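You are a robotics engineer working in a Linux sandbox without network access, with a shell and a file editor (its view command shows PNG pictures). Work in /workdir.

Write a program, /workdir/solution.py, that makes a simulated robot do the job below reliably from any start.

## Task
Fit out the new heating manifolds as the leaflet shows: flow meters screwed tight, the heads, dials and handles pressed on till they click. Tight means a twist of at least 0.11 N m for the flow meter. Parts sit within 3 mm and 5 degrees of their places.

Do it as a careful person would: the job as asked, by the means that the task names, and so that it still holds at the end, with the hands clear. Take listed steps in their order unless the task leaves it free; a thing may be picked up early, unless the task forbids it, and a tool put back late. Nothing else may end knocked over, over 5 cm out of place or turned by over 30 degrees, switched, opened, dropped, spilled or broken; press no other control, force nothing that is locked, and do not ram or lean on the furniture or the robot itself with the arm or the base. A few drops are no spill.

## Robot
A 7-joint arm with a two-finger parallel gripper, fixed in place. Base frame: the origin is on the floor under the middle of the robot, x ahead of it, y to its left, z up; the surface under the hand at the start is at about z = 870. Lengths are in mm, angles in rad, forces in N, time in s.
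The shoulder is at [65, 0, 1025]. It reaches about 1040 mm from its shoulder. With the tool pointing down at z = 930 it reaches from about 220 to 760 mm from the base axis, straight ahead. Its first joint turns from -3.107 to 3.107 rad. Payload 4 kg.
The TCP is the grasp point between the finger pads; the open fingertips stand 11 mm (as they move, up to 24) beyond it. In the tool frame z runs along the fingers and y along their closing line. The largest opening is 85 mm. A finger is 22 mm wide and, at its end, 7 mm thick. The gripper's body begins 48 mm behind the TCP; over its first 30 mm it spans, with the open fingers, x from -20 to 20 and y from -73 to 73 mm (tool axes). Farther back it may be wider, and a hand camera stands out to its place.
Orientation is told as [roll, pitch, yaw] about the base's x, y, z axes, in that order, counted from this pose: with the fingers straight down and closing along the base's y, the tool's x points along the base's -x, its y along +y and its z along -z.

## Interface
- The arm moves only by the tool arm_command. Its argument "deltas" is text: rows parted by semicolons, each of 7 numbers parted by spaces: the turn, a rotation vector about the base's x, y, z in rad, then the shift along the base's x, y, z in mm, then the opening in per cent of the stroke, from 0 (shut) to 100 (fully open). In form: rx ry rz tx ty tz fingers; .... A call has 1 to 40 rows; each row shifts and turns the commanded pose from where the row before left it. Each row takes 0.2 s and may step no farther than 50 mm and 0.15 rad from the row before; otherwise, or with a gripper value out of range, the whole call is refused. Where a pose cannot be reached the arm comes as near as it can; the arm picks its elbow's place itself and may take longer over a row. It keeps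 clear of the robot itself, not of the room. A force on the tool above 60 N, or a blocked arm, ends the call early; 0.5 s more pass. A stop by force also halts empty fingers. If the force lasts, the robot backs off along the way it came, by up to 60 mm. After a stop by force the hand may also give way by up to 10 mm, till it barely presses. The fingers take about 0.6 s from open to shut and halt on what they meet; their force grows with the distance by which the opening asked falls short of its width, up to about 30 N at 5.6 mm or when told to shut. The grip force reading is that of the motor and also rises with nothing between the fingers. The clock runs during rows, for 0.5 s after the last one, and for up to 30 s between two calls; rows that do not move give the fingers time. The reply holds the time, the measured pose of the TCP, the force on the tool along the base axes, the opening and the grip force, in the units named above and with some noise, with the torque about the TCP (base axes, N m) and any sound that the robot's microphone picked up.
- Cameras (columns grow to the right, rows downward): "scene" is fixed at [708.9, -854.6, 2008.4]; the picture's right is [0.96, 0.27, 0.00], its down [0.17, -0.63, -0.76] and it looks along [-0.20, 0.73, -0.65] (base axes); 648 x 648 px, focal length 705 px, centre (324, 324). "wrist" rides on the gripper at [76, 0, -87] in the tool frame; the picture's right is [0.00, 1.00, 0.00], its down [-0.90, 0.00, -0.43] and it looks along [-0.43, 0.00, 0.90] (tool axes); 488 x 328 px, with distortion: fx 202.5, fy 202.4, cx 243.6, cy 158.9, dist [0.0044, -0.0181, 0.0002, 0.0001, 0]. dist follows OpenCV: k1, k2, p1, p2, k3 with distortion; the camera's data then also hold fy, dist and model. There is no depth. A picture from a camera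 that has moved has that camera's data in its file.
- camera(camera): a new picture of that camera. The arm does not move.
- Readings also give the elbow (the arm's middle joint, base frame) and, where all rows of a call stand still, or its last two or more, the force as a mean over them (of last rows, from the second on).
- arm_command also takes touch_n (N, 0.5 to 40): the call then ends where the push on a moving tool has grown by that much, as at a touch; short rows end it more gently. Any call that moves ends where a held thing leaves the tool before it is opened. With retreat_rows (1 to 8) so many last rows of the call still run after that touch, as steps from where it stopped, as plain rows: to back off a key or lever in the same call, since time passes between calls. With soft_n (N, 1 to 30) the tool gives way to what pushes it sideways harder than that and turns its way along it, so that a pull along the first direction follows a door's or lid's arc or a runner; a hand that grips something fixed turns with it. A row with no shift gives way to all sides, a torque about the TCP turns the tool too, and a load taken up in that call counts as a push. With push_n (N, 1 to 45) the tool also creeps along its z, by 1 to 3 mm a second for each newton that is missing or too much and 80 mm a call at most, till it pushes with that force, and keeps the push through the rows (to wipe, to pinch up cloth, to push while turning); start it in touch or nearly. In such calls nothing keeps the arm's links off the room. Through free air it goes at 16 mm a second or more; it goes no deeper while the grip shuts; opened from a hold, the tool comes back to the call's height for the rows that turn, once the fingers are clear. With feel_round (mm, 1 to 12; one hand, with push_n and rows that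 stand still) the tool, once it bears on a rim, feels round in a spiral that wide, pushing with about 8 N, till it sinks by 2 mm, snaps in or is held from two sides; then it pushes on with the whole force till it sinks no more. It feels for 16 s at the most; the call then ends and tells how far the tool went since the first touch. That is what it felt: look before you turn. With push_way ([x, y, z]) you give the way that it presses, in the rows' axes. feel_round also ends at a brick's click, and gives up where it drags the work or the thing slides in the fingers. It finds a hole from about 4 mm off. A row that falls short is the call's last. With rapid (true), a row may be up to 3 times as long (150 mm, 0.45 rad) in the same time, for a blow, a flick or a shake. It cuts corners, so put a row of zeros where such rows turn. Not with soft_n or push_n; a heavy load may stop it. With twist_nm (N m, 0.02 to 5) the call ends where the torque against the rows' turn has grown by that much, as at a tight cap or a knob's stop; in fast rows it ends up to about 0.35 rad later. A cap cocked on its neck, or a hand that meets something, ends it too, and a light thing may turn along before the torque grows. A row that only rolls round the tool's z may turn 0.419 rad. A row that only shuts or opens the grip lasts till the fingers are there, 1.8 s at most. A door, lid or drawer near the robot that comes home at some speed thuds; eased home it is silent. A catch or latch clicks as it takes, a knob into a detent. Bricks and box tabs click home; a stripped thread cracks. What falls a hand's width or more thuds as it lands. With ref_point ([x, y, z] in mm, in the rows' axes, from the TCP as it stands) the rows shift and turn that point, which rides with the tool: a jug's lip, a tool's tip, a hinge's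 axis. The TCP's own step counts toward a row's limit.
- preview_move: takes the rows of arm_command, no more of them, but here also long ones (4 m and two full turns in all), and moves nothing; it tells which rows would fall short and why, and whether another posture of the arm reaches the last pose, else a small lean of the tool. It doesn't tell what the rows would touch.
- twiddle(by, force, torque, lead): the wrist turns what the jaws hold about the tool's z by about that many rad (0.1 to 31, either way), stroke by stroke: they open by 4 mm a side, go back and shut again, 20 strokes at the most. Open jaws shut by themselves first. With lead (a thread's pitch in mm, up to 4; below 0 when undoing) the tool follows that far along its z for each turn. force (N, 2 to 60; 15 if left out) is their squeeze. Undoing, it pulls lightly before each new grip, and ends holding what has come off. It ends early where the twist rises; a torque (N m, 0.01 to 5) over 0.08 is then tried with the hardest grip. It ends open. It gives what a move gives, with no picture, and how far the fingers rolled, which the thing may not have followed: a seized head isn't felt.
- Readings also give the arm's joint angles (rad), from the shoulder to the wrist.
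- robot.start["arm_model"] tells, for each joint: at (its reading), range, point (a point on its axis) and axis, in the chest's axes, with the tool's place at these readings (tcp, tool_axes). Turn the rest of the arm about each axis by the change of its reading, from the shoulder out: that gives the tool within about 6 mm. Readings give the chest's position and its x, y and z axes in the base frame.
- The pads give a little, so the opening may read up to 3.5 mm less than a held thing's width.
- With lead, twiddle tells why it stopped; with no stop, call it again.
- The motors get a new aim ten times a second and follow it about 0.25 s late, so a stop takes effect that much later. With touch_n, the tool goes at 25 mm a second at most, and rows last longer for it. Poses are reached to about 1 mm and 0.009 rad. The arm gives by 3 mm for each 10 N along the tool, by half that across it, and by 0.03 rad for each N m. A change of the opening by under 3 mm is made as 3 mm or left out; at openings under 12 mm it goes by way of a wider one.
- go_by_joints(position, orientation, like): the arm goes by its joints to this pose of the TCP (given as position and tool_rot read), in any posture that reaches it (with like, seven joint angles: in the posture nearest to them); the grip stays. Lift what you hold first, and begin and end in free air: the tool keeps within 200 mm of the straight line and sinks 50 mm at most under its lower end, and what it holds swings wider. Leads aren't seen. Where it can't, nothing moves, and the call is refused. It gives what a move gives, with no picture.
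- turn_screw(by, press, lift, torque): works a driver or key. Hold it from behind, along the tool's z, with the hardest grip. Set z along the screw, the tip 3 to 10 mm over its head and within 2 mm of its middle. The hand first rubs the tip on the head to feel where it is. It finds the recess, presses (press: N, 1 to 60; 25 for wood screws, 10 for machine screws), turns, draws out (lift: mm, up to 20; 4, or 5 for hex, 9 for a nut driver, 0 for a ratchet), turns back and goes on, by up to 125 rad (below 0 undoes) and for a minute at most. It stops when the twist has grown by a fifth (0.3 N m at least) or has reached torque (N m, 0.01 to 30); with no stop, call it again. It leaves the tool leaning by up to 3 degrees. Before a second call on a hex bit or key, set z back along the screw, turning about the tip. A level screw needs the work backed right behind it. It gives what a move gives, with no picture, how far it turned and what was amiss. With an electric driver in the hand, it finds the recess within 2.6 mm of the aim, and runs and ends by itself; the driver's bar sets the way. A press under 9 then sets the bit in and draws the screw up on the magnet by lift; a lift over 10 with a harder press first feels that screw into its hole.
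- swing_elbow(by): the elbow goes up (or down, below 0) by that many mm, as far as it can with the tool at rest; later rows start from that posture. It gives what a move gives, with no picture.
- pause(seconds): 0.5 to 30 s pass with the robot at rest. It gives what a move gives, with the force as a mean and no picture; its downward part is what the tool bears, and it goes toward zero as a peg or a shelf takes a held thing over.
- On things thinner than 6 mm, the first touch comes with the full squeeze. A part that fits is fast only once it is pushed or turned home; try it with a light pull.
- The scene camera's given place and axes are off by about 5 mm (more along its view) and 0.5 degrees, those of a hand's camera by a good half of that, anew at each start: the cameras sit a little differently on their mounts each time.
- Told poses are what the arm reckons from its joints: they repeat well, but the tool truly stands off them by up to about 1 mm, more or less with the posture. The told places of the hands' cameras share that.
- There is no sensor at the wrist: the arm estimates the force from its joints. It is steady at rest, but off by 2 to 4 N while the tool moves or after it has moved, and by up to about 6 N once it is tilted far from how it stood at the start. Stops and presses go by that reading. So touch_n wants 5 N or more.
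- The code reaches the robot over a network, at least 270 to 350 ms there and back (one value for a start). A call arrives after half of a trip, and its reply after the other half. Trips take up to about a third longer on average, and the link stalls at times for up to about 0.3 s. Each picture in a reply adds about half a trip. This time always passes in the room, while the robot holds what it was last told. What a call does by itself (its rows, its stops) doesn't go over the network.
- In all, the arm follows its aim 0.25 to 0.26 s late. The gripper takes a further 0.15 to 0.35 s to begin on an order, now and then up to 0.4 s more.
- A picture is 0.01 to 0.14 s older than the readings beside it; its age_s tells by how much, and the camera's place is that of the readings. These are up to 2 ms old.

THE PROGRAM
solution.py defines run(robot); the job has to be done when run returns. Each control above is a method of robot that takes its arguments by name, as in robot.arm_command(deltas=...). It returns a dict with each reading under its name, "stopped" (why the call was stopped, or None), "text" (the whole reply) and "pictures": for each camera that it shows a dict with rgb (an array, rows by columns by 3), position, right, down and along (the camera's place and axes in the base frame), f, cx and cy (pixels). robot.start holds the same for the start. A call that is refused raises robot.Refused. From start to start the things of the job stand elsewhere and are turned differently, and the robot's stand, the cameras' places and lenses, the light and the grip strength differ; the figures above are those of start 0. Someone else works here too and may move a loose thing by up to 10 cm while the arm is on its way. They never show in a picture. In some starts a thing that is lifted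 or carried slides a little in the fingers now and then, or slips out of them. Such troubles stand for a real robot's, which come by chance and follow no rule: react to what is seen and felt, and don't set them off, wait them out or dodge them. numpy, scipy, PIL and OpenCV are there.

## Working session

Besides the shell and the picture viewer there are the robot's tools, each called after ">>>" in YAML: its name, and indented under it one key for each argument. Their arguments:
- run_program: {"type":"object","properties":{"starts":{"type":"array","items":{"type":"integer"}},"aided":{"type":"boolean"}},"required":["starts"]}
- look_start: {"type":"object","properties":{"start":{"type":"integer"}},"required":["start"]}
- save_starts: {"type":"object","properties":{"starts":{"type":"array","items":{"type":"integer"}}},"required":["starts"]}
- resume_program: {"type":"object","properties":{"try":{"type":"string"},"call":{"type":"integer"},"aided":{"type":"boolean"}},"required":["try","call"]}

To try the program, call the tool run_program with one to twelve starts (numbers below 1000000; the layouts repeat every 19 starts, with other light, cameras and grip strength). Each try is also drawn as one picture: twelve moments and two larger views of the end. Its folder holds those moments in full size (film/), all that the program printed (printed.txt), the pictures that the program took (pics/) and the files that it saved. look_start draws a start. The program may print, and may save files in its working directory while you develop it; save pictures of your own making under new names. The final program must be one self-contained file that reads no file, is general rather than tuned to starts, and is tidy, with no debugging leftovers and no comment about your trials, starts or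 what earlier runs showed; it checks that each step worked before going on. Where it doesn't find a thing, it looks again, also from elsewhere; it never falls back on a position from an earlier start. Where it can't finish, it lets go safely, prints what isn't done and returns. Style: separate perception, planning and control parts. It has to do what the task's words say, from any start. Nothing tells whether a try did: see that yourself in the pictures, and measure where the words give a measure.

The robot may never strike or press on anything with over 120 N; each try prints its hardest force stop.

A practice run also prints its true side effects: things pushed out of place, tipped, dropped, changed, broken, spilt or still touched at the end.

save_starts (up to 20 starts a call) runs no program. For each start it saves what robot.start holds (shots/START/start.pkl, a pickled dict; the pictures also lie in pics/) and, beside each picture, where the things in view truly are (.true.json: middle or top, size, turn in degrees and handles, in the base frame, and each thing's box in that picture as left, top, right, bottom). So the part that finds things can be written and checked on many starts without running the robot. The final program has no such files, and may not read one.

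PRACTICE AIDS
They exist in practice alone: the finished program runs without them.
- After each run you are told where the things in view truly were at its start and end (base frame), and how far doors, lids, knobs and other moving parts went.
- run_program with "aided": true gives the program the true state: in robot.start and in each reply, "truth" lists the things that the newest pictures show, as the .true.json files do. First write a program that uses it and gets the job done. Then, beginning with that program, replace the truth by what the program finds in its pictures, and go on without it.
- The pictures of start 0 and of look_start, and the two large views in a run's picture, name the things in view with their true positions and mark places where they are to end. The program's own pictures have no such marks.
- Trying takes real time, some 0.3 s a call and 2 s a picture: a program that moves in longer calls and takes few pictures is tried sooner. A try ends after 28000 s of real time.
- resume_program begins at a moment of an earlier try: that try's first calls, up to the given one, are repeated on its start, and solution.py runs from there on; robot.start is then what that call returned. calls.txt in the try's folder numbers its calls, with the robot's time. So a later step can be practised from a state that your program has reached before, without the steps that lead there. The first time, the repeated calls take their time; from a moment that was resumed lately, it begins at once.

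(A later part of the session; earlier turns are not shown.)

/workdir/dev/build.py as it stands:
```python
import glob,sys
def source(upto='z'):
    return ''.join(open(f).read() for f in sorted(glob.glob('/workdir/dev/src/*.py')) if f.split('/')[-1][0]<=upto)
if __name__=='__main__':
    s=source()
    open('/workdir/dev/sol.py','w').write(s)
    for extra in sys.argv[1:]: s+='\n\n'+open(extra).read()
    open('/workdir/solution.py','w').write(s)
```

```bash
cd /workdir/dev; cat src/k_skills.py
```

```text
# =============================================================================
# Control: looking round, taking, setting down and fastening
# =============================================================================

class Lookout:
    """Moves the hand's camera about and keeps the site up to date."""

    # Target in the manifolds' frame, distance, the camera's side, and the picture's upward way.
    MANIFOLD_VIEWS = [((0, -170, 60), 190, Z, -Y), ((0, -110, 60), 200, Z + 0.6 * X, Y),
                      ((0, 20, 50), 190, Z, X), ((0, 210, 20), 210, Z + 0.5 * X, -Y),
                      ((0, 230, 20), 220, Z, Y)]
    SEAT_VIEWS = [((0, y, 90), 190, Z + 0.7 * side * X, -side * X)
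                  for y, side in ((30, -1), (-150, -1), (-150, 1), (30, 1))]

    def __init__(self, pilot, site):
        self.pilot, self.arm, self.site = pilot, pilot.arm, site
        self.sweeps = 0

    def views_of(self, frame_pose, outlooks):
        axes = frame_pose[:3, :3]
        views = [self.pilot.view(apply(frame_pose, target), distance, axes @ side, axes @ upward)
                 for target, distance, side, upward in outlooks]
        return [view for view in views if view]

    def find_manifolds(self):
        """Finds the manifolds from afar and makes sure of them from above. Returns that picture."""
        site, shoulder = self.site, self.pilot.kinematics.shoulder
        for _ in range(2):
            for _, guess in spot_manifold([self.arm.look_from_afar()]):
                if guess[:3, 0] @ (guess[:3, 3] - shoulder) > 0:
                    site.place(guess)
                    views = self.views_of(guess, [((0, -100, 40), 300, Z, X)])
                    if views and self.settle(views, manifold_landmarks(), guess, 60)[0] > 7:
                        return views
        raise Trouble('the manifolds were not found')

    @staticmethod
    def settle(views, landmarks, guess, span):
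        yaws = yaw_of(guess) + np.arange(-8, 9) * 0.025
        return search_layers(views, landmarks, guess[:2, 3], span, yaws, 2)[0]

    def measure_fixtures(self):
        """Finds the manifolds and the block, and how the camera sits. Returns the pictures."""
        site, views = self.site, self.find_manifolds()
        site.place(self.settle(views, manifold_landmarks(), site.manifold, 60)[1])
        for aside in (0, 25, -25):
            views += self.views_of(site.manifold @ pose((aside, aside, 0)), self.MANIFOLD_VIEWS)
            manifold = self.settle(views, manifold_landmarks(), site.manifold, 20)[1]
            block = self.settle(views, block_landmarks(), manifold @ pose((0, 165, 0)), 110)[1]
            places, correction, counts = calibrate(views, [manifold, block], [MANIFOLD_RINGS, BLOCK_RINGS])
            if min(counts) >= 8:
                site.place(places[0])
                site.block, self.arm.correction = places[1], correction
                return views
        raise Trouble('the manifolds and the block could not be measured')

    def set_up(self):
        """Measures the manifolds, the block and the bench, and finds the parts."""
        site, views = self.site, self.measure_fixtures()
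        for view in views:
            view.layers.clear()
        views += self.sweep()
        site.bench = find_bench(views, site.manifold)
        site.knobs, site.clutter = find_knobs(views, site.bench), find_clutter(views, site)
        review(views, site)
        site.bare = find_bare(views, site)
        for kind in STOCK:
            if kind in site.missing():
                self.search(kind)

    def sweep(self):
        """Pictures along the bench, in turn over its front and its back; anew from other places."""
        self.sweeps += 1
        ends = 550 + 50 * (self.sweeps // 2 % 3)
        return self.views_of(self.site.bench, [
            (((40, 280)[(i + self.sweeps) % 2], y, 0), 280, Z, Y * np.sign(y))
            for i, y in enumerate(np.linspace(ends, -ends, 10))])

    def search(self, kind):
        """Looks for a missing part into the nooks of the manifolds, and then all along the bench."""
        aside = Z + 0.25 * heading(2.4 * self.sweeps)
        nooks = [((0, y, 30), 210, aside, X) for y in (-240, -140, -40, 70)]
        review(self.views_of(self.site.manifold, nooks), self.site)
        if kind in self.site.missing():
            review(self.sweep(), self.site)

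    def look_round(self, point, kind):
        """Looks for a part that has gone astray near a point, from one side after another."""
        spot, views = point * (1, 1, 0) + Z * (self.site.floor(point) + 20), []
        for distance, lean in ((220, 0 * X), (260, 0.4 * Y), (260, -0.4 * Y), (300, -0.3 * X)):
            view = self.pilot.view(spot, distance, Z + self.site.manifold[:3, :3] @ lean)
            if view:
                views.append(view)
                review(views, self.site)
            if kind not in self.site.missing():
                return

    def inspect(self, part):
        """Looks closely at a part, from more sides if it is not plain to see. Returns the pictures."""
        known, side, views, in_nook = replace(part), Z, [], self.site.from_plate(part) < 5
        for _ in range(3 if in_nook and part.setbacks else 2):
            view = self.pilot.view(known.middle, 165, side, blockers=self.site.scenery([part]))
            if view is None:
                break
            views.append(view)
            review(views, self.site, part)
            if part in self.site.parts and part.near(known) and not (part.setbacks or part.doubtful or in_nook):
                break
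            side = Z + 0.6 * unit(np.cross(Z, view.eye - known.middle + X))
            if in_nook:
                side = Z + self.site.manifold[:3, :3] @ (-0.1, 0.5 * (-1) ** (len(views) + part.setbacks), 0)
        return views

    def check_seats(self, seats, views):
        """Gives up the seats on which the pictures show no part."""
        for seat in seats:
            covered = any(other.base is seat and other.part for other in self.site.seats)
            if seat.part and not covered and not seated(seat, views, self.site):
                self.site.vacate(seat)

    def check_all_seats(self):
        self.check_seats(self.site.seats, self.views_of(self.site.manifold, self.SEAT_VIEWS))


class Hand:
    """Takes parts, sets them down and fastens them."""

    TOUCH = 7.0
    TIGHT = 0.25        # N m
    PITCH = 1.5

    def __init__(self, pilot, planner, site):
        self.pilot, self.arm, self.planner, self.site = pilot, pilot.arm, planner, site
        self.part = self.grip = None

    def hold(self, part, grip):
        """Notes what is in the fingers, and how."""
        self.part, self.grip = part, grip
        self.arm.holding = part is not None
        self.pilot.cargo = part and grip.cargo(part.kind)

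    @property
    def attitude(self):
        """The pose of the held part."""
        return self.arm.tool @ inverse(self.grip.tool)

    def take(self, part, pick, views):
        """Picks a part up, after a last look from close by."""
        planned = part.pose
        part.tried.append(pick.path[2])
        self.pilot.approach(pick.posture, pick.path, pick.opening)
        view = self.arm.look()
        seen = track(part, views + [view], self.site)
        if seen is None:
            review([view], self.site)
            raise Trouble(f'the {part.kind.name} is not where it was')
        part.pose = seen
        pick = self.planner.adjusted(part, pick, seen @ inverse(planned)) or (pick.grip.rough and pick)
        if not pick or not self.grasp(part, pick):
            raise Trouble(f'the {part.kind.name} could not be lifted')

    def grasp(self, part, pick):
        """Brings the fingers round a part, shuts them and lifts. Tells whether the part has come along."""
        arm, (_, near, tool) = self.arm, pick.path
        arm.glide(near)
        if self.creep(tool, 5, self.TOUCH + 1) < (9 if pick.grip.rough else 4):
            if arm.stopped:
                arm.shift(unit((near - tool)[:3, 3]) * 1.5)
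            arm.set_opening(0)
            if self.planner.has_caught(part, pick.grip, arm.tool, arm.opening) and self.lift(part, pick):
                return True
            arm.set_opening(pick.opening)
        arm.glide(near, step=10)
        return False

    def lift(self, part, pick):
        """Draws the gripped part out of its place. Tells whether it came free."""
        gripped = self.arm.tool
        offset = apply(inverse(pick.path[2]), gripped[:3, 3]) * (1, 0, 1)
        self.site.parts = [other for other in self.site.parts if other is not part]
        self.hold(part, replace(pick.grip, tool=pick.grip.tool @ pose(offset)))
        if self.creep(shifted(gripped, pick.way_out * self.planner.STANDOFF), 5, 18) < 12:
            part.history.append(part.pose)
            return True
        self.creep(gripped, 5, 18)
        self.site.parts.append(part)
        self.hold(None, None)
        return False

    def shove(self, part, shove):
        """Pushes a part along with the shut fingertips."""
        arm, way = self.arm, unit(shove.shift)
        self.pilot.approach(shove.posture, shove.path, 0)
        if self.creep(shove.path[2], 4, self.TOUCH) < 3:
            left = self.creep(shifted(arm.tool, shove.shift + self.planner.RUN_UP * way), 4, 10)
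            part.pose = shifted(part.pose, way * max(norm(shove.shift) - left, 0))
            arm.shift(-3 * way)
        arm.shift((shove.path[1] - shove.path[2])[:3, 3], step=10)

    def creep(self, tool, step, touch):
        """Goes toward a pose until something pushes back. Returns how much of the way is left."""
        self.arm.glide(tool, step=step, touch_n=touch)
        return norm((tool - self.arm.tool)[:3, 3])

    def check_hold(self):
        """Looks how the part sits in the fingers now. An insert does not stand out against its port."""
        arm, kind = self.arm, self.part.kind
        if self.grip.rough:
            return
        if abs(arm.opening - self.grip.width) > 4.5:
            self.hold(self.part, replace(self.grip, width=arm.opening, fitting=False, rough=True))
            raise Trouble(f'the {kind.name} has twisted in the fingers')
        expected = self.attitude
        seen = expected if kind is INSERT else fit_in_hand(kind, expected, arm.look(), self.site)
        if seen is not expected:
            self.hold(self.part, replace(self.grip, tool=inverse(seen) @ arm.tool))

    def carry(self, landing, seat):
        """Brings the held part close by where it is to go, which may change on the way."""
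        for _ in range(3):
            self.pilot.ferry(landing.posture, landing.path)
            before = self.grip
            self.check_hold()
            if self.planner.still_lands(self.part, self.grip, before, landing):
                return landing
            landing = self.replan(seat)
        raise Trouble(f'the {self.part.kind.name} keeps shifting in the fingers')

    def replan(self, seat):
        part, grip, planner = self.part, self.grip, self.planner
        landing = None if grip.rough else planner.landing(part, grip, planner.rests(part, seat), 25.0)
        landing = landing or planner.landing(part, grip, planner.dumps(part, grip), 60.0)
        if landing is None:
            raise Trouble(f'no place for the {part.kind.name}')
        return landing

    def lower(self, tool):
        """Lowers the tool gently to a pose, or a little beyond. Returns how far short it touched."""
        self.arm.glide(shifted(tool, Z * max(self.short_of(tool), 25)))
        for _ in range(3):
            before = self.short_of(tool)
            self.creep(shifted(tool, -Z * 4), 2.5, self.TOUCH)
            if self.short_of(tool) < 17 or before - self.short_of(tool) < 2:
                break
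        return self.short_of(tool)

    def ease_off(self):
        """Takes the load off the tool after a push."""
        self.arm.shift(Z * 0.35 * max(self.arm.force[2], 0))

    def short_of(self, tool):
        return self.arm.tool[2, 3] - tool[2, 3]

    def feel_in(self, force, reach=4):
        self.arm.hold(5, push_n=force, push_way=[0, 0, -1], feel_round=reach)

    def let_go(self, place):
        """Opens the fingers and draws them off the part, which is left in this pose."""
        arm, part, width = self.arm, self.part, max(self.grip.width, self.arm.opening)
        part.pose = place
        self.site.parts.append(part)
        self.hold(None, None)
        if arm.asked == 0:
            arm.set_opening(width + self.planner.RELEASE)
        arm.shift(self.planner.way_off(part, arm.tool, arm.asked), step=10)

    def set_down(self, landing):
        """Leaves the held part on the bench or in the block."""
        tool = landing.pose @ self.grip.tool
        if self.lower(tool) > 6 and landing.manner == 'hole':
            self.feel_in(10, 6)
        self.let_go(shifted(landing.pose, Z * self.short_of(tool)) if self.short_of(tool) > 6 else landing.pose)

    def put_aside(self):
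        """Gets rid of the held part in a safe way, however it sits in the fingers."""
        arm = self.arm
        for _ in range(3):
            with suppress(Trouble):
                landing = self.replan(None)
                self.pilot.ferry(landing.posture, landing.path)
                self.set_down(landing)
            if not arm.holding:
                return
        self.pilot.rise()
        ways = self.planner.free_spots(self.part)[0] - self.attitude[:3, 3]
        way = min(ways, key=norm, default=-Z * (arm.tool[2, 3] - BENCH_LEVEL))
        self.creep(shifted(arm.tool, way * (1, 1, 0)), 20, 2 * self.TOUCH)
        self.creep(shifted(arm.tool, Z * (way[2] - 40)), 5, self.TOUCH)
        self.let_go(self.attitude)

    def fit(self, landing):
        """Puts the held part on its seat, lets it go and leaves it fast."""
        part = self.part
        start = {INSERT: self.enter, METER: self.screw_in}.get(part.kind, self.press_on)
        for reach in (4, 8):
            tool = landing.pose @ self.grip.tool
            self.arm.sounds = ''
            if start(tool, reach):
                self.let_go(landing.pose)
                if start == self.press_on and not self.arm.clicked:
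                    self.press_home(part)
                return
            self.ease_off()
            self.creep(shifted(self.arm.tool, Z * (35 - self.short_of(tool))), 2.5, 20)
            before = self.grip
            self.check_hold()
            if not self.planner.still_lands(part, self.grip, before, landing):
                break
        raise Miss(f'the {part.kind.name} did not go on')

    def enter(self, tool, reach, force=10):
        """Lowers the part on to its seat, feeling for the way in if need be. Tells if it got in."""
        kind = self.part.kind
        halfway, touch = (kind.proud + kind.rim) / 2, self.lower(tool)
        if touch > halfway:
            self.feel_in(force, reach)
        sunk = min(touch - 0.7 * (kind.rim - kind.proud), kind.proud + kind.slide)
        return self.short_of(tool) <= max(halfway, sunk)

    def press(self, force):
        self.arm.hold(8, push_n=force, push_way=[0, 0, -1])
        self.ease_off()

    def press_on(self, tool, reach):
        """Presses the part on as hard as the grip bears. Tells if it has at least got in."""
        entered = self.enter(tool, reach, 20)
        if not self.arm.clicked:
            self.press(26)
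        return entered or self.arm.clicked

    def press_home(self, part):
        """Presses harder, with the shut fingertips, on a part that has not clicked yet."""
        arm = self.arm
        top = apply(part.pose, Z * (part.kind.length + fingertip(0)))
        tool = pose(top, frame(-Z, arm.tool[:3, 0]))
        arm.glide(shifted(tool, Z * 30))
        arm.set_opening(0)
        self.lower(tool)
        self.press(40)
        arm.shift(Z * 30)
        arm.set_opening(50)
        if not arm.clicked:
            raise Miss(f'the {part.kind.name} did not click')

    def screw_in(self, tool, reach):
        """Screws the meter in till it is tight. One that jams at the start is undone again."""
        arm, seat = self.arm, tool @ inverse(self.grip.tool)
        if not self.enter(tool, reach):
            return False
        arm.holding = False
        if self.twist(seat, 1, self.TIGHT) > 14 and 'twist' in arm.stopped:
            return True
        self.twist(seat, -1, 2 * self.TIGHT)
        if 'come off' not in arm.stopped:
            self.let_go(seat)
            raise Miss('the flow meter went neither in nor out')
        arm.set_opening(0)
        perch = pose(apply(seat, Z * METER.proud), self.attitude[:3, :3])
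        self.hold(self.part, replace(self.grip, tool=inverse(perch) @ arm.tool))
        return False

    def twist(self, seat, way, torque):
        """Turns the meter on a seat in or out till it stops or comes off. Returns the angle turned.

        The fingers creep up the collar, so they are set back on it after every few strokes.
        """
        arm, turned = self.arm, 0.0
        collar = apply(seat, Z * (METER.tips + 1 + fingertip(self.grip.width)))
        for _ in range(6):
            arm.send('twiddle', by=5 * way, force=20, torque=torque, lead=way * self.PITCH)
            turned += abs(arm.reading['fingers rolled'])
            arm.asked = arm.opening
            if 'twist' in arm.stopped or 'come off' in arm.stopped:
                break
            if arm.opening < self.grip.width + 8:
                arm.set_opening(self.grip.width + 12)
            self.creep(pose(collar, frame(-Z, arm.tool[:3, 0])), 3, 10)
        return turned


# =============================================================================
# The job
# =============================================================================

class Job:
    """Takes the steps of the leaflet in their order, and deals with what goes wrong."""

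    TRIES = 18      # picks for one seat
    AWKWARD = 20    # the cost of a pick from which on a part had better be pushed into the open

    def __init__(self, robot):
        self.arm, self.site = Arm(robot), Site()
        kinematics = Kinematics(robot.start)
        router = Router(kinematics, self.site)
        self.planner = Planner(kinematics, self.site, router)
        self.pilot = Pilot(self.arm, router)
        self.lookout = Lookout(self.pilot, self.site)
        self.hand = Hand(self.pilot, self.planner, self.site)
        self.suspects = []      # seats on which a fallen part may lie askew

    def advance(self, part, seat):
        """Takes a part one step nearer to its seat or, with none, to a handier place."""
        views = self.lookout.inspect(part)
        if part not in self.site.parts:
            raise Trouble(f'the {part.kind.name} is not where it was')
        pick = self.planner.pick(part, seat)
        if pick is None or (pick.cost > self.AWKWARD and part.setbacks < 3):
            if not part.setbacks:
                raise Trouble(f'the {part.kind.name} is hard to get at; others go first')
            shove = self.planner.shove(part, pick.cost - 2 if pick else np.inf)
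            if shove:
                part.setbacks += 1
                self.hand.shove(part, shove)
                return
        if pick is None:
            raise Trouble(f'no grip on the {part.kind.name}')
        self.hand.take(part, pick, views)
        if seat and pick.grip.fitting:
            seat.visited = True
        landing = self.hand.carry(pick.landing, seat)
        if landing.manner == 'fit':
            self.hand.fit(landing)
            self.site.fill(seat, part)
            self.lookout.check_seats([seat], [self.arm.look()])
        else:
            self.hand.set_down(landing)

    def trawl(self, part, seat):
        """Takes whatever lies on a seat away to the bench, by feel."""
        if clearance([solid for other in self.site.loose if not other.doubtful for solid in other.solids],
                     seat.top + 5 * Z) < 3:
            return
        self.site.parts = [other for other in self.site.parts
                           if not other.doubtful or other.fitted or norm(other.middle - seat.top) > 50]
        pick = self.planner.blind_pick(part)
        if pick:
            self.pilot.approach(pick.posture, pick.path, pick.opening)
            if self.hand.grasp(part, pick):
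                self.suspects.clear()
                self.hand.set_down(self.hand.carry(pick.landing, None))

    def attempt(self, step, part, seat=None):
        try:
            step(part, seat)
        except Trouble as trouble:
            part.setbacks += 1
            if isinstance(trouble, Miss):
                self.suspects.append(seat)
            self.recover(part)

    def recover(self, part):
        """Frees the hand after a step went wrong, and finds out where the part has got to."""
        if self.arm.holding:
            with suppress(Trouble):
                self.hand.put_aside()
        fallen = self.hand.part is not None
        spot = self.arm.tool[:3, 3] if fallen else part.middle
        self.hand.hold(None, None)
        with suppress(Trouble):
            self.pilot.rise()
            if part.kind in self.site.missing():
                self.arm.set_opening(STROKE)
                self.arm.send('pause', seconds=2)
                self.lookout.look_round(spot, part.kind)
        if fallen and part.kind in self.site.missing():
            self.suspects += self.site.seats_round(spot, 75)

    def clear_seats(self, kind):
        while self.suspects:
            seat = self.suspects.pop(0)
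            if seat.vacant:
                self.attempt(self.trawl, Part(kind, pose(seat.top)), seat)

    def hemmed_in(self, part):
        """Whether a part will be hard to get at once the manifolds are partly fitted."""
        return part.kind is not INSERT and self.site.from_plate(part) < (50 if part.tilt > 0.3 else 10)

    def make_room(self):
        for _ in range(self.TRIES):
            parts = [part for part in self.site.loose if self.hemmed_in(part) and part.setbacks < 6]
            if parts:
                self.attempt(self.advance, min(parts, key=lambda part: part.setbacks))

    @staticmethod
    def bother(part):
        return part.setbacks / 2 + 2 * (part.tilt > 0.3) + 3 * part.doubtful - part.merit

    def fill(self, seat):
        searches = 0
        for _ in range(self.TRIES):
            self.clear_seats(seat.kind)
            parts = [part for part in self.site.loose if part.kind is seat.kind
                     and (not part.doubtful or part.setbacks <= 2 * searches or searches == 3)]
            if not seat.vacant or (not parts and searches == 3):
                return
            if parts:
                self.attempt(self.advance, min(parts, key=self.bother), seat)
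            else:
                searches += 1
                self.lookout.search(seat.kind)
                if searches == 2 and seat.kind in self.site.missing():
                    self.suspects += self.site.seats_round(seat.top, np.inf)

    def work(self):
        self.lookout.set_up()
        self.make_room()
        for _ in range(2):
            for seat in self.site.seats:
                self.fill(seat)
            self.lookout.check_all_seats()
            if not self.undone():
                return

    def undone(self):
        seats = self.site.seats or seats_on(np.eye(4))
        return [seat.kind.name for seat in seats if seat.part is None]

    def stand_back(self):
        """Leaves the hand empty, open and well clear of the work."""
        if self.arm.holding:
            with suppress(Trouble):
                self.hand.put_aside()
        self.hand.hold(None, None)
        if self.site.bench is not None:
            with suppress(Trouble):
                self.pilot.rise()
                self.arm.shift(Z * 40, touch_n=15)
                self.arm.set_opening(STROKE)


def run(robot):
    job = Job(robot)
    try:
        job.work()
    except Trouble as trouble:
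        print(f'Stopped: {trouble}.')
    finally:
        job.stand_back()
        undone = job.undone()
        print('Not fitted: ' + ', '.join(undone) + '.' if undone else 'All parts are fitted.')
```

```bash
cd /workdir/dev; cat src/j_arm.py; cat src/g_motion.py
```

```text
# =============================================================================
# Control: the arm
# =============================================================================

class Trouble(Exception):
    """A step did not work out; the job may go on in another way."""


class Refusal(Trouble):
    """The robot did not take an order."""


class Slip(Trouble):
    """The held part has left the fingers."""


class Miss(Trouble):
    """The held part did not go on its seat."""


FINGERS_DOWN = np.diag([-1.0, 1.0, -1.0])


class Arm:
    """The robot's controls, with its latest readings."""

    def __init__(self, robot):
        self.robot = robot
        self.reading = robot.start
        self.asked = STROKE
        self.correction = np.eye(4)
        self.holding = False
        self.sounds = ''

    @property
    def tool(self):
        axes = Rotation.from_euler('xyz', self.reading['tool_rot']).as_matrix() @ FINGERS_DOWN
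        return pose(self.reading['position'], axes)

    @property
    def joints(self):
        return np.array(self.reading['joint angles'], float)

    @property
    def opening(self):
        return float(np.clip(self.reading['grip_width'], 0, STROKE))

    @property
    def force(self):
        return np.array(self.reading['ft_force'], float)

    @property
    def clicked(self):
        """Whether a catch has been heard to take, and not to let go again."""
        return max(self.sounds.rfind('snap'), self.sounds.rfind('click')) > self.sounds.rfind('pop')

    @property
    def stopped(self):
        return self.reading['stopped'] or ''

    def send(self, control, **arguments):
        try:
            self.reading = getattr(self.robot, control)(**arguments)
        except self.robot.Refused as refusal:
            raise Refusal(f'{control} was refused: {refusal}') from refusal
        self.sounds += str(self.reading.get('heard') or '')
        if self.holding and ('left the tool' in self.stopped or self.opening < 3):
            self.holding = False
            raise Slip('the part slipped out of the fingers')

    def rows(self, steps, **options):
        """Runs rows of (turn, shift) with the opening last asked."""
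        text = ';'.join(' '.join(f'{value:.5f}' for value in (*step, self.asked / STROKE * 100))
                        for step in steps)
        self.send('arm_command', deltas=text, **options)

    def glide(self, *goals, step=30.0, **options):
        """Takes the tool in straight lines through these poses, by at most `step` for each row."""
        steps = []
        for a, b in zip((self.tool, *goals), goals):
            change = np.r_[turn_between(a, b), (b - a)[:3, 3]]
            count = int(np.ceil(max(norm(change[:3]) / 0.1, norm(change[3:]) / step, 1)))
            steps += [change / count] * count
        for first in range(0, len(steps), 40):
            self.rows(steps[first:first + 40], **options)
            if self.stopped:
                break

    def reach(self, *goals):
        """Glides through these poses. Tells whether the tool got to the last one."""
        self.glide(*goals)
        return (not self.stopped and norm((self.tool - goals[-1])[:3, 3]) < 6
                and norm(turn_between(self.tool, goals[-1])) < 0.05)

    def shift(self, offset, **options):
        self.glide(shifted(self.tool, offset), **options)

    def hold(self, count, **options):
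        self.rows([np.zeros(6)] * count, **options)

    def set_opening(self, opening):
        self.asked = float(np.clip(opening, 0, STROKE))
        self.hold(2)

    def swing(self, tool, joints):
        """Takes the arm by its joints to a posture, in which the tool has this pose."""
        angles = Rotation.from_matrix(tool[:3, :3] @ FINGERS_DOWN).as_euler('xyz')
        self.send('go_by_joints', position=tool[:3, 3].tolist(), orientation=angles.tolist(),
                  like=joints.tolist())

    def look(self):
        picture = self.robot.camera(camera='wrist')['pictures']['wrist']
        return View(picture, self.tool, self.opening, self.correction)

    def look_from_afar(self):
        return View(self.robot.camera(camera='scene')['pictures']['scene'])


class Pilot:
    """Takes the arm through free air."""

    def __init__(self, arm, router):
        self.arm, self.router, self.kinematics = arm, router, router.kinematics
        self.cargo = None

    @property
    def points(self):
        """What rides with the tool."""
        return hand_points(self.arm.asked, True)[0] if self.cargo is None else self.cargo

    def rise(self):
        goal = self.router.aloft(self.arm.tool, self.points)
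        if norm((goal - self.arm.tool)[:3, 3]) > 1:
            self.arm.glide(goal)

    def travel(self, posture):
        """Takes the arm to a posture. Where the robot refuses a way, it tries another in shorter strides."""
        for stride in (1.1, 0.6, 0.35):
            self.rise()
            route = self.router.route(self.arm.joints, posture, self.points)
            if not route:
                raise Trouble('no way through the air')
            with suppress(Refusal):
                for goal in route:
                    self.swing(goal, stride)
                return
        self.kinematics.bar(posture)
        raise Trouble('every way through the air was refused')

    def swing(self, goal, stride):
        start = self.arm.joints
        count = int(np.abs(goal - start).max() / stride) + 1
        for joints in np.linspace(start, goal, count + 1)[1:]:
            self.arm.swing(self.kinematics.forward(joints)[0], joints)
            if self.arm.stopped:
                raise Trouble(f'the arm was stopped: {self.arm.stopped}')

    def approach(self, posture, path, opening=None):
        """Goes to the head of a path, and along it to the pose close by its end."""
        if opening is not None:
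            self.arm.set_opening(opening)
        self.travel(posture)
        if not self.arm.reach(path[0], path[1]):
            raise Trouble('the hand did not get there')

    def ferry(self, posture, path):
        """Like `approach`, with a part in the fingers: low over the bench, if there is such a way."""
        arm = self.arm
        way = self.router.low_way((arm.tool, path[1]), (arm.joints, posture), self.points)
        if way is None or not (arm.reach(way[0]) and arm.reach(*way) and arm.reach(path[1])):
            self.approach(posture, path)

    def view(self, target, distance, side=Z, upward=None, blockers=()):
        """Takes a picture of a point, or returns None if there is no place to take it from."""
        self.rise()
        postures = self.router.outlooks(target, distance, self.arm.joints, self.points, side, upward, blockers)
        for posture in itertools.islice(postures, 0, 20, 4):
            try:
                self.travel(posture)
                return self.arm.look()
            except Trouble:
                continue
        return None


# =============================================================================
# Planning: postures, routes and points of view
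# =============================================================================

class Kinematics:
    """The arm's geometry, as told at the start."""

    SWIVELS = np.array([0, 0.2, -0.2, 0.45, -0.45, 0.75, -0.75])

    def __init__(self, start):
        model = start['arm_model']
        chest = pose(start['chest position'], np.array(start['chest axes']).T)
        self.at = np.array(model['at'])
        self.points = apply(chest, model['point'])
        self.axes = unit(np.array(model['axis']) @ chest[:3, :3].T)
        tool_axes = Rotation.from_matrix(np.array(model['tool_axes']).T).as_matrix()
        self.tool = chest @ pose(model['tcp'], tool_axes)
        self.low, self.high = np.array(model['range']).T + [[0.07], [-0.07]]
        self.low[3], self.low[5] = 0.2, 0.2
        self.high[0] = 1.95     # the mast is in the way beyond
        self.shoulder = np.array([*self.points[0, :2], self.points[1, 2]])
        chain = np.vstack([self.points[[1, 3, 5]], self.tool[:3, 3]])
        self.upper, self.fore, self.hand = norm(np.diff(chain, axis=0))
        self.body = [post(130, 600, self.shoulder[2] + 70, at=self.shoulder[:2]), MAST]
        self.barred = []        # places of the elbow that the robot has lately refused

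    def forward(self, joints):
        """The tool's pose, and a point on each joint's axis with that axis."""
        T = np.eye(4)
        points, axes = [], []
        for i, (point, axis) in enumerate(zip(self.points, self.axes)):
            spin = rotation_by(np.multiply.outer(joints[..., i] - self.at[i], axis))
            T = T @ pose(point - spin @ point, spin)
            points.append(apply(T, point))
            axes.append(T[..., :3, :3] @ axis)
        return T @ self.tool, np.stack(points, -2), np.stack(axes, -2)

    def guesses(self, tools):
        """Nearly right postures for each pose, one for each swivel of the elbow."""
        tools = tools[..., None, :, :]
        reach = tools[..., :3, 3] - self.hand * tools[..., :3, 2] - self.shoulder
        length, along = norm(reach)[..., None], unit(reach)
        above = unit(Z - along * along[..., 2:])
        cosine = np.clip((self.upper ** 2 + length ** 2 - self.fore ** 2)
                         / (2 * self.upper * length), -1, 1)
        swivel = self.SWIVELS[:, None]
        upper = cosine * along + np.sqrt(1 - cosine ** 2) * (
            np.cos(swivel) * above + np.sin(swivel) * np.cross(along, above))
        sign = np.where(np.sum(upper[..., :2] * along[..., :2], -1) < 0, -1, 1)
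        q1 = np.arctan2(sign * upper[..., 1], sign * upper[..., 0])
        q2 = sign * np.arccos(np.clip(upper[..., 2], -1, 1))
        axes = (turn(Z, q1) @ turn(Y, q2))[..., :3, :3]
        fore = np.einsum('...ji,...j->...i', axes, unit(reach - self.upper * upper))
        q3, q4 = -np.arctan2(fore[..., 1], fore[..., 0]), np.arccos(np.clip(fore[..., 2], -1, 1))
        axes = axes @ (turn(Z, -q3) @ turn(Y, q4))[..., :3, :3]
        rest = np.swapaxes(axes, -1, -2) @ tools[..., :3, :3] * (-1, -1, 1)
        return np.stack([q1, q2, q3, q4, -np.arctan2(rest[..., 1, 2], rest[..., 0, 2]),
                         np.arccos(np.clip(rest[..., 2, 2], -1, 1)),
                         -np.arctan2(rest[..., 2, 1], -rest[..., 2, 0])], -1)

    def upper_arm(self, joints):
        lean = joints[..., 1:2]
        return self.upper * (heading(joints[..., 0]) * np.sin(lean) + Z * np.cos(lean))

    def bar(self, joints):
        """Keeps the elbow away, for a while, from where it is in this posture."""
        self.barred = self.barred[-2:] + [self.upper_arm(joints)]

    def elbow_room(self, joints):
        """Clearance of the upper arm from the mast, and of the elbow from where it is barred."""
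        arm = self.upper_arm(joints)
        return np.min([norm(arm - barred) - 25 for barred in self.barred]
                      + [norm(self.shoulder + arm - MAST_HEAD) - 170]
                      + [MAST.distance(self.shoulder + share * arm) - 55 for share in (0.6, 0.8, 1)], 0)

    def strain(self, joints):
        """How awkward a posture is; infinite beyond the limits."""
        room = np.minimum(joints - self.low, self.high - joints)
        room = np.concatenate([room, self.elbow_room(joints)[..., None] / 100], -1)
        cost = np.sum(np.maximum(0.3 - room, 0), -1) * 3
        cost = cost + 0.6 * np.abs(joints[..., 2]) + 0.15 * np.abs(joints[..., 4])
        return np.where((room.min(-1) < 0) | (np.abs(joints[..., 2]) > 1.5), np.inf, cost)

    def ease(self, tools):
        """The least strain with which each pose is reached."""
        return self.strain(self.guesses(tools)).min(-1)

    def solve(self, tools, joints):
        """Exact postures near the given ones; not a number where there is none."""
        joints = joints.copy()
        weights = np.array([1, 1, 0.3, 1, 1, 1, 1])
        for _ in range(12):
            now, points, axes = self.forward(joints)
            error = np.concatenate([(tools - now)[..., :3, 3] / 300, turn_between(now, tools)], -1)
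            if np.abs(error).max() < 2e-4:
                break
            swings = np.cross(axes, now[..., None, :3, 3] - points) / 300
            jacobian = np.concatenate([swings, axes], -1) * weights[:, None]
            square = np.swapaxes(jacobian, -1, -2) @ jacobian + 2e-4 * np.eye(6)
            step = (jacobian @ np.linalg.solve(square, error[..., None]))[..., 0] * weights
            joints += np.clip(step, -0.3, 0.3)
        return np.where(np.abs(error).max(-1, keepdims=True) < 1e-3, joints, np.nan)

    def follow(self, tools, near=None):
        """Postures with one swivel for a short run of poses, or None."""
        options = self.guesses(tools)
        cost = self.strain(options).max(0) + 2 * np.abs(np.diff(options, axis=0)).sum(0).max(-1)
        if near is not None:
            cost = cost + 0.1 * np.abs(options[0] - near).max(-1)
        for choice in np.argsort(cost)[:3]:
            if np.isfinite(cost[choice]):
                joints = self.solve(tools, options[:, choice])
                if np.all(np.isfinite(self.strain(joints))) \
                        and np.abs(joints - joints[0]).max() < 1.5:
                    return joints
        return None

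    def limbs(self, joints):
        """Centres of balls of about 55 mm radius that cover the arm."""
        tool, points, _ = self.forward(joints)
        elbow, wrist = points[..., 3, :], points[..., 5, :]
        runs = [np.linspace(points[..., 1, :], elbow, 6)[2:], np.linspace(elbow, wrist, 7)[1:],
                [apply(tool, (0, 0, -260))]]
        return np.moveaxis(np.concatenate(runs), 0, -2)


def safest_lanes(lanes, risks):
    """One pose from each stage, the first and last from the middle lane, with the least risk on the way."""
    numbers = np.arange(lanes.shape[1]) - lanes.shape[1] // 2
    totals, origins = np.where(numbers == 0, 0, np.inf), []
    for before, after, risk in zip(lanes, lanes[1:], zip(risks, risks[1:])):
        lengths = np.hypot(norm(after[:, None, :3, 3] - before[:, :3, 3]),
                           200 * norm(turn_between(before[0], after[0])))
        costs = totals + lengths * (risk[0] + risk[1][:, None])
        costs[np.abs(numbers[:, None] - numbers) > 3] = np.inf
        totals = costs.min(1)
        origins.append(costs.argmin(1))
    chosen = [len(numbers) // 2]
    for origin in reversed(origins):
        chosen.insert(0, origin[chosen[0]])
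    return lanes[np.arange(len(lanes)), chosen]


class Router:
    """Finds ways through the free air above the work."""

    MARGIN = 18.0

    def __init__(self, kinematics, site):
        self.kinematics, self.site = kinematics, site
        self.random = np.random.default_rng(0)

    def room(self, joints, points):
        """Clearance of the arm, and of these points that ride with the tool."""
        tool = self.kinematics.forward(joints)[0]
        limbs = clearance(self.site.furniture() + [MAST], self.kinematics.limbs(joints), 120.0) - 55
        return np.min([self.headroom(tool, points), limbs.min(-1),
                       self.kinematics.elbow_room(joints) + self.MARGIN], 0)

    def headroom(self, tools, points):
        solids = self.site.skyline() + self.kinematics.body
        return clearance(solids, apply(tools, points), 30.0).min(-1)

    def drawn_back(self, tools, points, margin):
        """These poses, drawn out from between the knobs."""
        bench = self.site.bench
        deep = apply(inverse(bench) @ tools, points)[..., 0].max(-1) + margin - BENCH_DEPTH
        return shifted(tools, -np.maximum(deep, 0)[..., None] * bench[:3, 0])

    def aloft(self, tool, points):
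        """The pose above this one, and out from between the knobs, from which the arm may swing."""
        tools = shifted(self.drawn_back(tool, points, 6), np.outer(np.arange(0, 200, 10), Z))
        roofs = [solid for solid in self.site.skyline() if solid.half[2] < 200]
        clear = clearance(roofs, apply(tools, points), 30.0).min(-1) > self.MARGIN + 2
        return tools[clear.argmax()] if clear.any() else tools[-1]

    def lanes(self, tools, postures):
        """Poses in stages from one pose to another, each stage with lanes to either side.

        The tool turns as it would if the joints went evenly from one posture to the other.
        """
        way, sweep = (tools[1] - tools[0])[:3, 3], postures[1] - postures[0]
        count = int(max(norm(way[:2]) / 20, np.abs(sweep).max() / 0.08)) + 2
        shares = np.pad(np.linspace(0, 1, count), 7, 'edge')[:, None]
        line = pose(tools[0][:3, 3] + shares * way,
                    self.kinematics.forward(postures[0] + shares * sweep)[0][:, :3, :3])
        inward, along = self.site.bench[:3, :2].T
        aside = inward if abs(way @ inward) < abs(way @ along) + 60 else along
        return shifted(line[:, None], np.outer(np.arange(-40, 41) * 7, aside))

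    def low_way(self, tools, postures, points):
        """Poses that take a held part from above one pose to above another, or None.

        The way keeps low and away from the bench's edge, so that a part that slips is not lost.
        """
        relief = Relief(self.site)
        lanes = self.drawn_back(self.lanes(tools, postures), np.vstack([points, WRIST]), 14)
        lanes[..., 2, 3] += self.MARGIN - relief.headroom(lanes, points)
        edge, _, height = np.moveaxis(apply(inverse(self.site.bench), lanes[..., :3, 3]), -1, 0)
        risks = 0.05 + np.exp(-edge / np.maximum(1.5 * height - 35, 30)) + height / 500
        way = safest_lanes(lanes, risks + np.minimum(self.kinematics.ease(lanes), 100) / 25)
        way = way[np.r_[True, np.abs(np.diff(way, axis=0)).max((1, 2)) > 1e-6]]
        legs = np.linspace(way[:-1], way[1:], 5)
        needs = (legs[..., 2, 3] + self.MARGIN - relief.headroom(legs, points)).max(0)
        heights = np.maximum(np.r_[tools[0][2, 3], needs], np.r_[needs, tools[1][2, 3]])
        way[:, 2, 3] = ndimage.grey_closing(heights, 5, mode='nearest')
        return way if np.all(np.isfinite(self.kinematics.ease(way))) else None

    def route(self, start, goal, points):
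        """Postures between which the joints may turn evenly; none if no way is found."""
        ends = self.room(np.array([start, goal]), points)

        def free(a, b):
            path = np.linspace(a, b, int(np.abs(b - a).max() / 0.05) + 2)
            slack = np.minimum(ends[0] - 3 + 60 * np.abs(path - start).max(1),
                               ends[1] - 3 + 60 * np.abs(path - goal).max(1))
            return np.all(self.room(path, points) >= np.minimum(self.MARGIN, slack))

        def grow(tree, via, choices):
            for branch in tree[:1] + sorted(tree[1:], key=lambda branch: norm(branch[-1] - via))[:choices]:
                if free(branch[-1], via):
                    tree.append(branch + [via])
                    return tree[-1]
            return None

        if free(start, goal):
            return [goal]
        heads, tails = [[start]], [[goal]]
        for choices, spread in ((0, 1), (3, 1), (3, 2), (3, 2), (3, 3)):
            for via in self.vias(start, goal, spread, points):
                head, tail = grow(heads, via, choices), grow(tails, via, choices)
                if head and tail:
                    return head[1:] + tail[-2::-1]
        return []

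    def vias(self, start, goal, spread, points, count=240):
        """Free postures drawn from round the straight way, the least roundabout first."""
        spreads = np.outer(np.linspace(0.1, spread, count), (0.3, 0.6, 0.3, 0.7, 0.8, 0.7, 1))
        vias = start + np.outer(self.random.uniform(0, 1, count), goal - start)
        vias += spreads * self.random.normal(size=(count, 7))
        vias = np.clip(vias, self.kinematics.low, self.kinematics.high)
        vias = vias[self.room(vias, points) > self.MARGIN + 5]
        places = self.kinematics.forward(np.vstack([start, goal, vias]))[0][:, :3, 3]
        cost = norm(vias - start) + norm(vias - goal)
        cost += (norm(places[2:] - places[0]) + norm(places[2:] - places[1])) / 150
        cost += np.maximum(-apply(inverse(self.site.bench), places[2:])[:, 0], 0) / 30
        return vias[np.argsort(cost)[:60]]

    def outlooks(self, target, distance, joints, points, side=Z, upward=None, blockers=()):
        """Postures from which the hand's camera sees the target, the best first.

        `side` is where the camera had best stand as seen from the target, and
        `upward` the way in which the top of the picture had best point.
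        """
        sides = np.vstack([Z] + [Z * np.cos(lean) + heading(circle(12)) * np.sin(lean)
                                 for lean in (0.22, 0.45, 0.7, 0.95)])
        around = target + np.vstack([heading(circle(6)) * 12, Z * 5])
        shut = np.array([hidden(blockers, target + distance * s, around).mean() for s in sides])
        cameras, costs = [], []
        for further, aim in itertools.product((1, 1.25, 1.6), (0, 0.25, 0.5, -0.3)):
            base = pose(target + sides * distance * further, frame(-sides, X + 0.01 * Y))
            cameras.append(base[:, None] @ turn(Z, circle(16)) @ turn(X, -aim))
            cost = 2.5 * angle_between(sides, side) + 6 * shut + 3 * (further - 1)
            costs.append(np.repeat(cost + 0.5 * abs(aim - 0.15), 16))
        cameras, cost = np.reshape(cameras, (-1, 4, 4)), np.concatenate(costs)
        if upward is not None:
            cost += angle_between(-cameras[:, :3, 1], upward)
        tools = cameras @ inverse(CAMERA_MOUNT)
        options = self.kinematics.guesses(tools)
        efforts = 0.5 * self.kinematics.strain(options) + 0.25 * np.abs(options - joints).max(-1)
        cost += efforts.min(1)
        order = np.argsort(cost)[:np.isfinite(cost).sum()]
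        for batch in np.array_split(order, len(order) // 40 + 1):
            batch = batch[self.headroom(tools[batch], points) > self.MARGIN]
            for index in batch:
                posture = self.kinematics.solve(tools[index], options[index, efforts[index].argmin()])
                if np.isfinite(self.kinematics.strain(posture) + posture.sum()) \
                        and self.room(posture, points) > self.MARGIN:
                    yield posture
```

```bash
cd /workdir/dev; export OMP_NUM_THREADS=1; cp -r src src_w14a; python build.py rec.py; cat rec.py | head -120; df -h /workdir | tail -1
```

```text
import pickle, time, traceback, os
class Rec:
    """Logs every call to log.pkl (a stream of pickles)."""
    def __init__(s, robot):
        s.r = robot; s.start = robot.start; s.Refused = robot.Refused; s.f = open('log.pkl', 'wb'); s.n = 0; s.t = 0; s.truth = []
        s.put(('start', {}, robot.start))
    def put(s, item): pickle.dump(item, s.f); s.f.flush()
    def __getattr__(s, name):
        def f(**kw):
            s.n += 1
            try: r = getattr(s.r, name)(**kw)
            except s.Refused as e:
                s.put((name, kw, 'refused ' + str(e))); raise
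            s.t = r.get('time', s.t)
            if name == 'camera': s.truth = r.get('truth') or []
            s.put((name, kw, {k: v for k, v in r.items() if k not in ('pictures', 'truth') or name == 'camera'})); return r
        return f
def site_state(site):
    return dict(M=site.manifold, bench=site.bench, block=site.block, clutter=[(c.pose, c.half) for c in site.clutter], bare=site.bare, knobs=[(c.pose, c.half) for c in site.knobs],
                parts=[(p.kind.name, p.pose, p.merit, p.fitted) for p in site.parts], seats=[site.parts.index(s.part) if s.part in site.parts else None for s in site.seats])
def instrument(job, robot):
    out = open('trace.txt', 'w')
    def say(*a): print(robot.n, '%.0fs' % robot.t, *a, file=out, flush=True)
    def inM(p): return apply(inverse(job.site.manifold), p).round().astype(int).tolist()
    def nm(k): return k.name.replace('valve ', '').replace('flow ', '')
    def where(p): return '%s%s t%.0f m%.2f' % (nm(p.kind), str(inM(p.middle)).replace(' ', ''), np.degrees(p.tilt), p.merit)
    def terr(kind, T, R=np.eye(3)):
        z = kind.hull[:, 2]; c = apply(T, Z * (z.min() + z.max()) / 2); w = kind.name.split()[-1]
        ts = [t for t in robot.truth if 'centre' in t and (w in t['name'] or (w == 'dial' and 'thermo' in t['name']))]
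        if not ts: return ''
        t = min(ts, key=lambda t: norm(c - t['centre']))
        return 'TRUE%s t%s' % (str(((t['centre'] - c) @ R).round(1).tolist()).replace(' ', ''), t.get('tilt'))
    def wrap_(obj, name, before=None, after=None, loud=False):
        f = getattr(obj, name)
        def g(*a, **k):
            if before: before(*a, **k)
            t = time.process_time()
            try: r = f(*a, **k)
            except Trouble as e:
                if loud: say('  TROUBLE in', name, type(e).__name__, e, 'at', inM(job.arm.tool[:3, 3]) if job.site.manifold is not None else '', [f.name for f in traceback.extract_tb(e.__traceback__) if f.name != "g"][1:3])
                raise
            if after: after(r, time.process_time() - t, *a, **k)
            return r
        setattr(obj, name, g)
    def snap(tag, **k): robot.put(('site', dict(tag=tag, **k), dict(site_state(job.site), correction=job.arm.correction)))
    def picked(k, t, part, seat, *a):
        if any(f.name == 'shove' for f in traceback.extract_stack()): return
        snap('pick', part=job.site.parts.index(part), seat=seat and job.site.seats.index(seat))
        say('plan', where(part), terr(part.kind, part.pose), 'NONE' if k is None else ('ROUGH%.1f ' % k.grip.cost) * k.grip.rough + 'c%.1f w%.0f/%d sl%.0f lean%.0f -> %s%.0f %s' % (k.cost, k.grip.width, k.opening, np.degrees(k.grip.slant), np.degrees(angle_between(k.path[2][:3, 2], -Z)), k.landing.manner, np.degrees(angle_between(k.landing.pose[:3, 2], Z)), inM(k.landing.pose[:3, 3])[:2]), '%.1fs' % t)
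    wrap_(job.planner, 'pick', after=picked)
    wrap_(job.lookout, 'set_up', after=lambda r, t: (snap('setup'), say('setup %.0fs' % t, (inverse(job.site.manifold) @ job.site.bench)[:2, 3].round(1), 'clutter', [inM(c.pose[:3, 3])[:2] for c in job.site.clutter], len(job.site.bare), 'missing', [k.name for k in job.site.missing()], len(job.site.parts), '; '.join(where(p) for p in job.site.parts if p.merit < 0.55))), loud=True)
    wrap_(job.lookout, 'search', before=lambda *a: snap('search'), after=lambda r, t, k: say('SEARCH', k.name, '; '.join(where(p) for p in job.site.loose if p.kind is k)))
    wrap_(job.lookout, 'look_round', before=lambda *a: snap('round'), after=lambda r, t, p, k: say('  ROUND', k.name, 'LOST' if k in job.site.missing() else '', '; '.join(where(p) for p in job.site.loose if p.kind is k)))
    wrap_(job.lookout, 'inspect', before=lambda p: snap('inspect', part=job.site.parts.index(p)))
    wrap_(job.planner, 'has_caught', after=lambda r, t, p, g, tool, o: say('  caught' if r else '  NOCATCH', terr(p.kind, p.pose, tool[:3, :3]), 'w%.1f' % o))
    wrap_(job.hand, 'grasp', after=lambda r, t, *a: r or say('  NOGRASP'))
    wrap_(job.planner, 'adjusted', after=lambda r, t, *a: r or say('  NOADJUST'))
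    wrap_(job, 'trawl', before=lambda p, s: say('TRAWL', job.site.seats.index(s)), loud=True)
    wrap_(job.planner, 'blind_pick', after=lambda r, t, *a: r or say('  blind NONE'))
    wrap_(job.hand, 'lower', after=lambda r, t, *a: say('  lowered %.1f' % r, job.arm.sounds))
    wrap_(job.hand, 'feel_in', after=lambda r, t, *a: say('  FELT', job.arm.stopped[16:50], job.arm.sounds))
    for name in ('press_on', 'screw_in'):
        wrap_(job.hand, name, after=lambda r, t, tool, *a, name=name: say('  ' + name, r, '%.1f' % job.hand.short_of(tool), job.arm.sounds, job.arm.reading.get('fingers rolled', '')))
    wrap_(job.hand, 'press_home', before=lambda p: say('  THUMB'), after=lambda *a: say('  thumbed', job.arm.sounds), loud=True)
    wrap_(job.planner, 'shove', after=lambda r, t, p, l: say('  SHOVE', r and (r.shift @ job.site.manifold[:3, :3]).round(), '%.1fs' % t))
    wrap_(job.hand, 'put_aside', before=lambda: say('  PUT ASIDE'), loud=True)
    wrap_(job.hand, 'replan', after=lambda r, t, *a: say('  REPLAN', r.manner, inM(r.pose[:3, 3])))
    wrap_(job, 'advance', loud=True)
    wrap_(job.pilot.router, 'low_way', after=lambda r, t, *a: r is None and say('  NOLOW'))
    wrap_(job.arm, 'reach', after=lambda r, t, *g: r or say('  SHORT', len(g), job.arm.stopped[:90], '%.1f %.2f' % (norm((job.arm.tool - g[-1])[:3, 3]), norm(turn_between(job.arm.tool, g[-1]))), job.arm.joints.round(2).tolist()))
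    fih, sc = fit_in_hand, seated
    def fit_in_hand_(kind, T, view, *a):
        S = fih(kind, T, view, *a); R = view.tool[:3, :3]
        robot.put(('inhand', dict(kind=kind.name), dict(T=T, S=S, correction=job.arm.correction)))
        say('  inhand', 'same' if S is T else 'MOVED %s %s' % ((apply(S - T, kind.pivot) @ R).round(1), np.degrees(turn_between(T, S) @ R).round(0)), terr(kind, T, R)); return S
    def seat_check_(seat, views, site):
        snap('seat', seat=site.seats.index(seat), views=len(views)); r = sc(seat, views, site)
        say('  seat', site.seats.index(seat), r, terr(seat.kind, seat.pose)); return r
    globals().update(fit_in_hand=fit_in_hand_, seated=seat_check_)
    return say
_run, _Job = run, Job
def run(robot):
    robot = Rec(robot); job = _Job(robot); say = instrument(job, robot)
    globals()['Job'] = lambda robot: job
    try: _run(robot)
    except Exception:
        say('CRASH', traceback.format_exc()); raise
    say('END cpu %.0f' % time.process_time(), job.undone())
/dev/vda        252G   16G   66G  20% /
```

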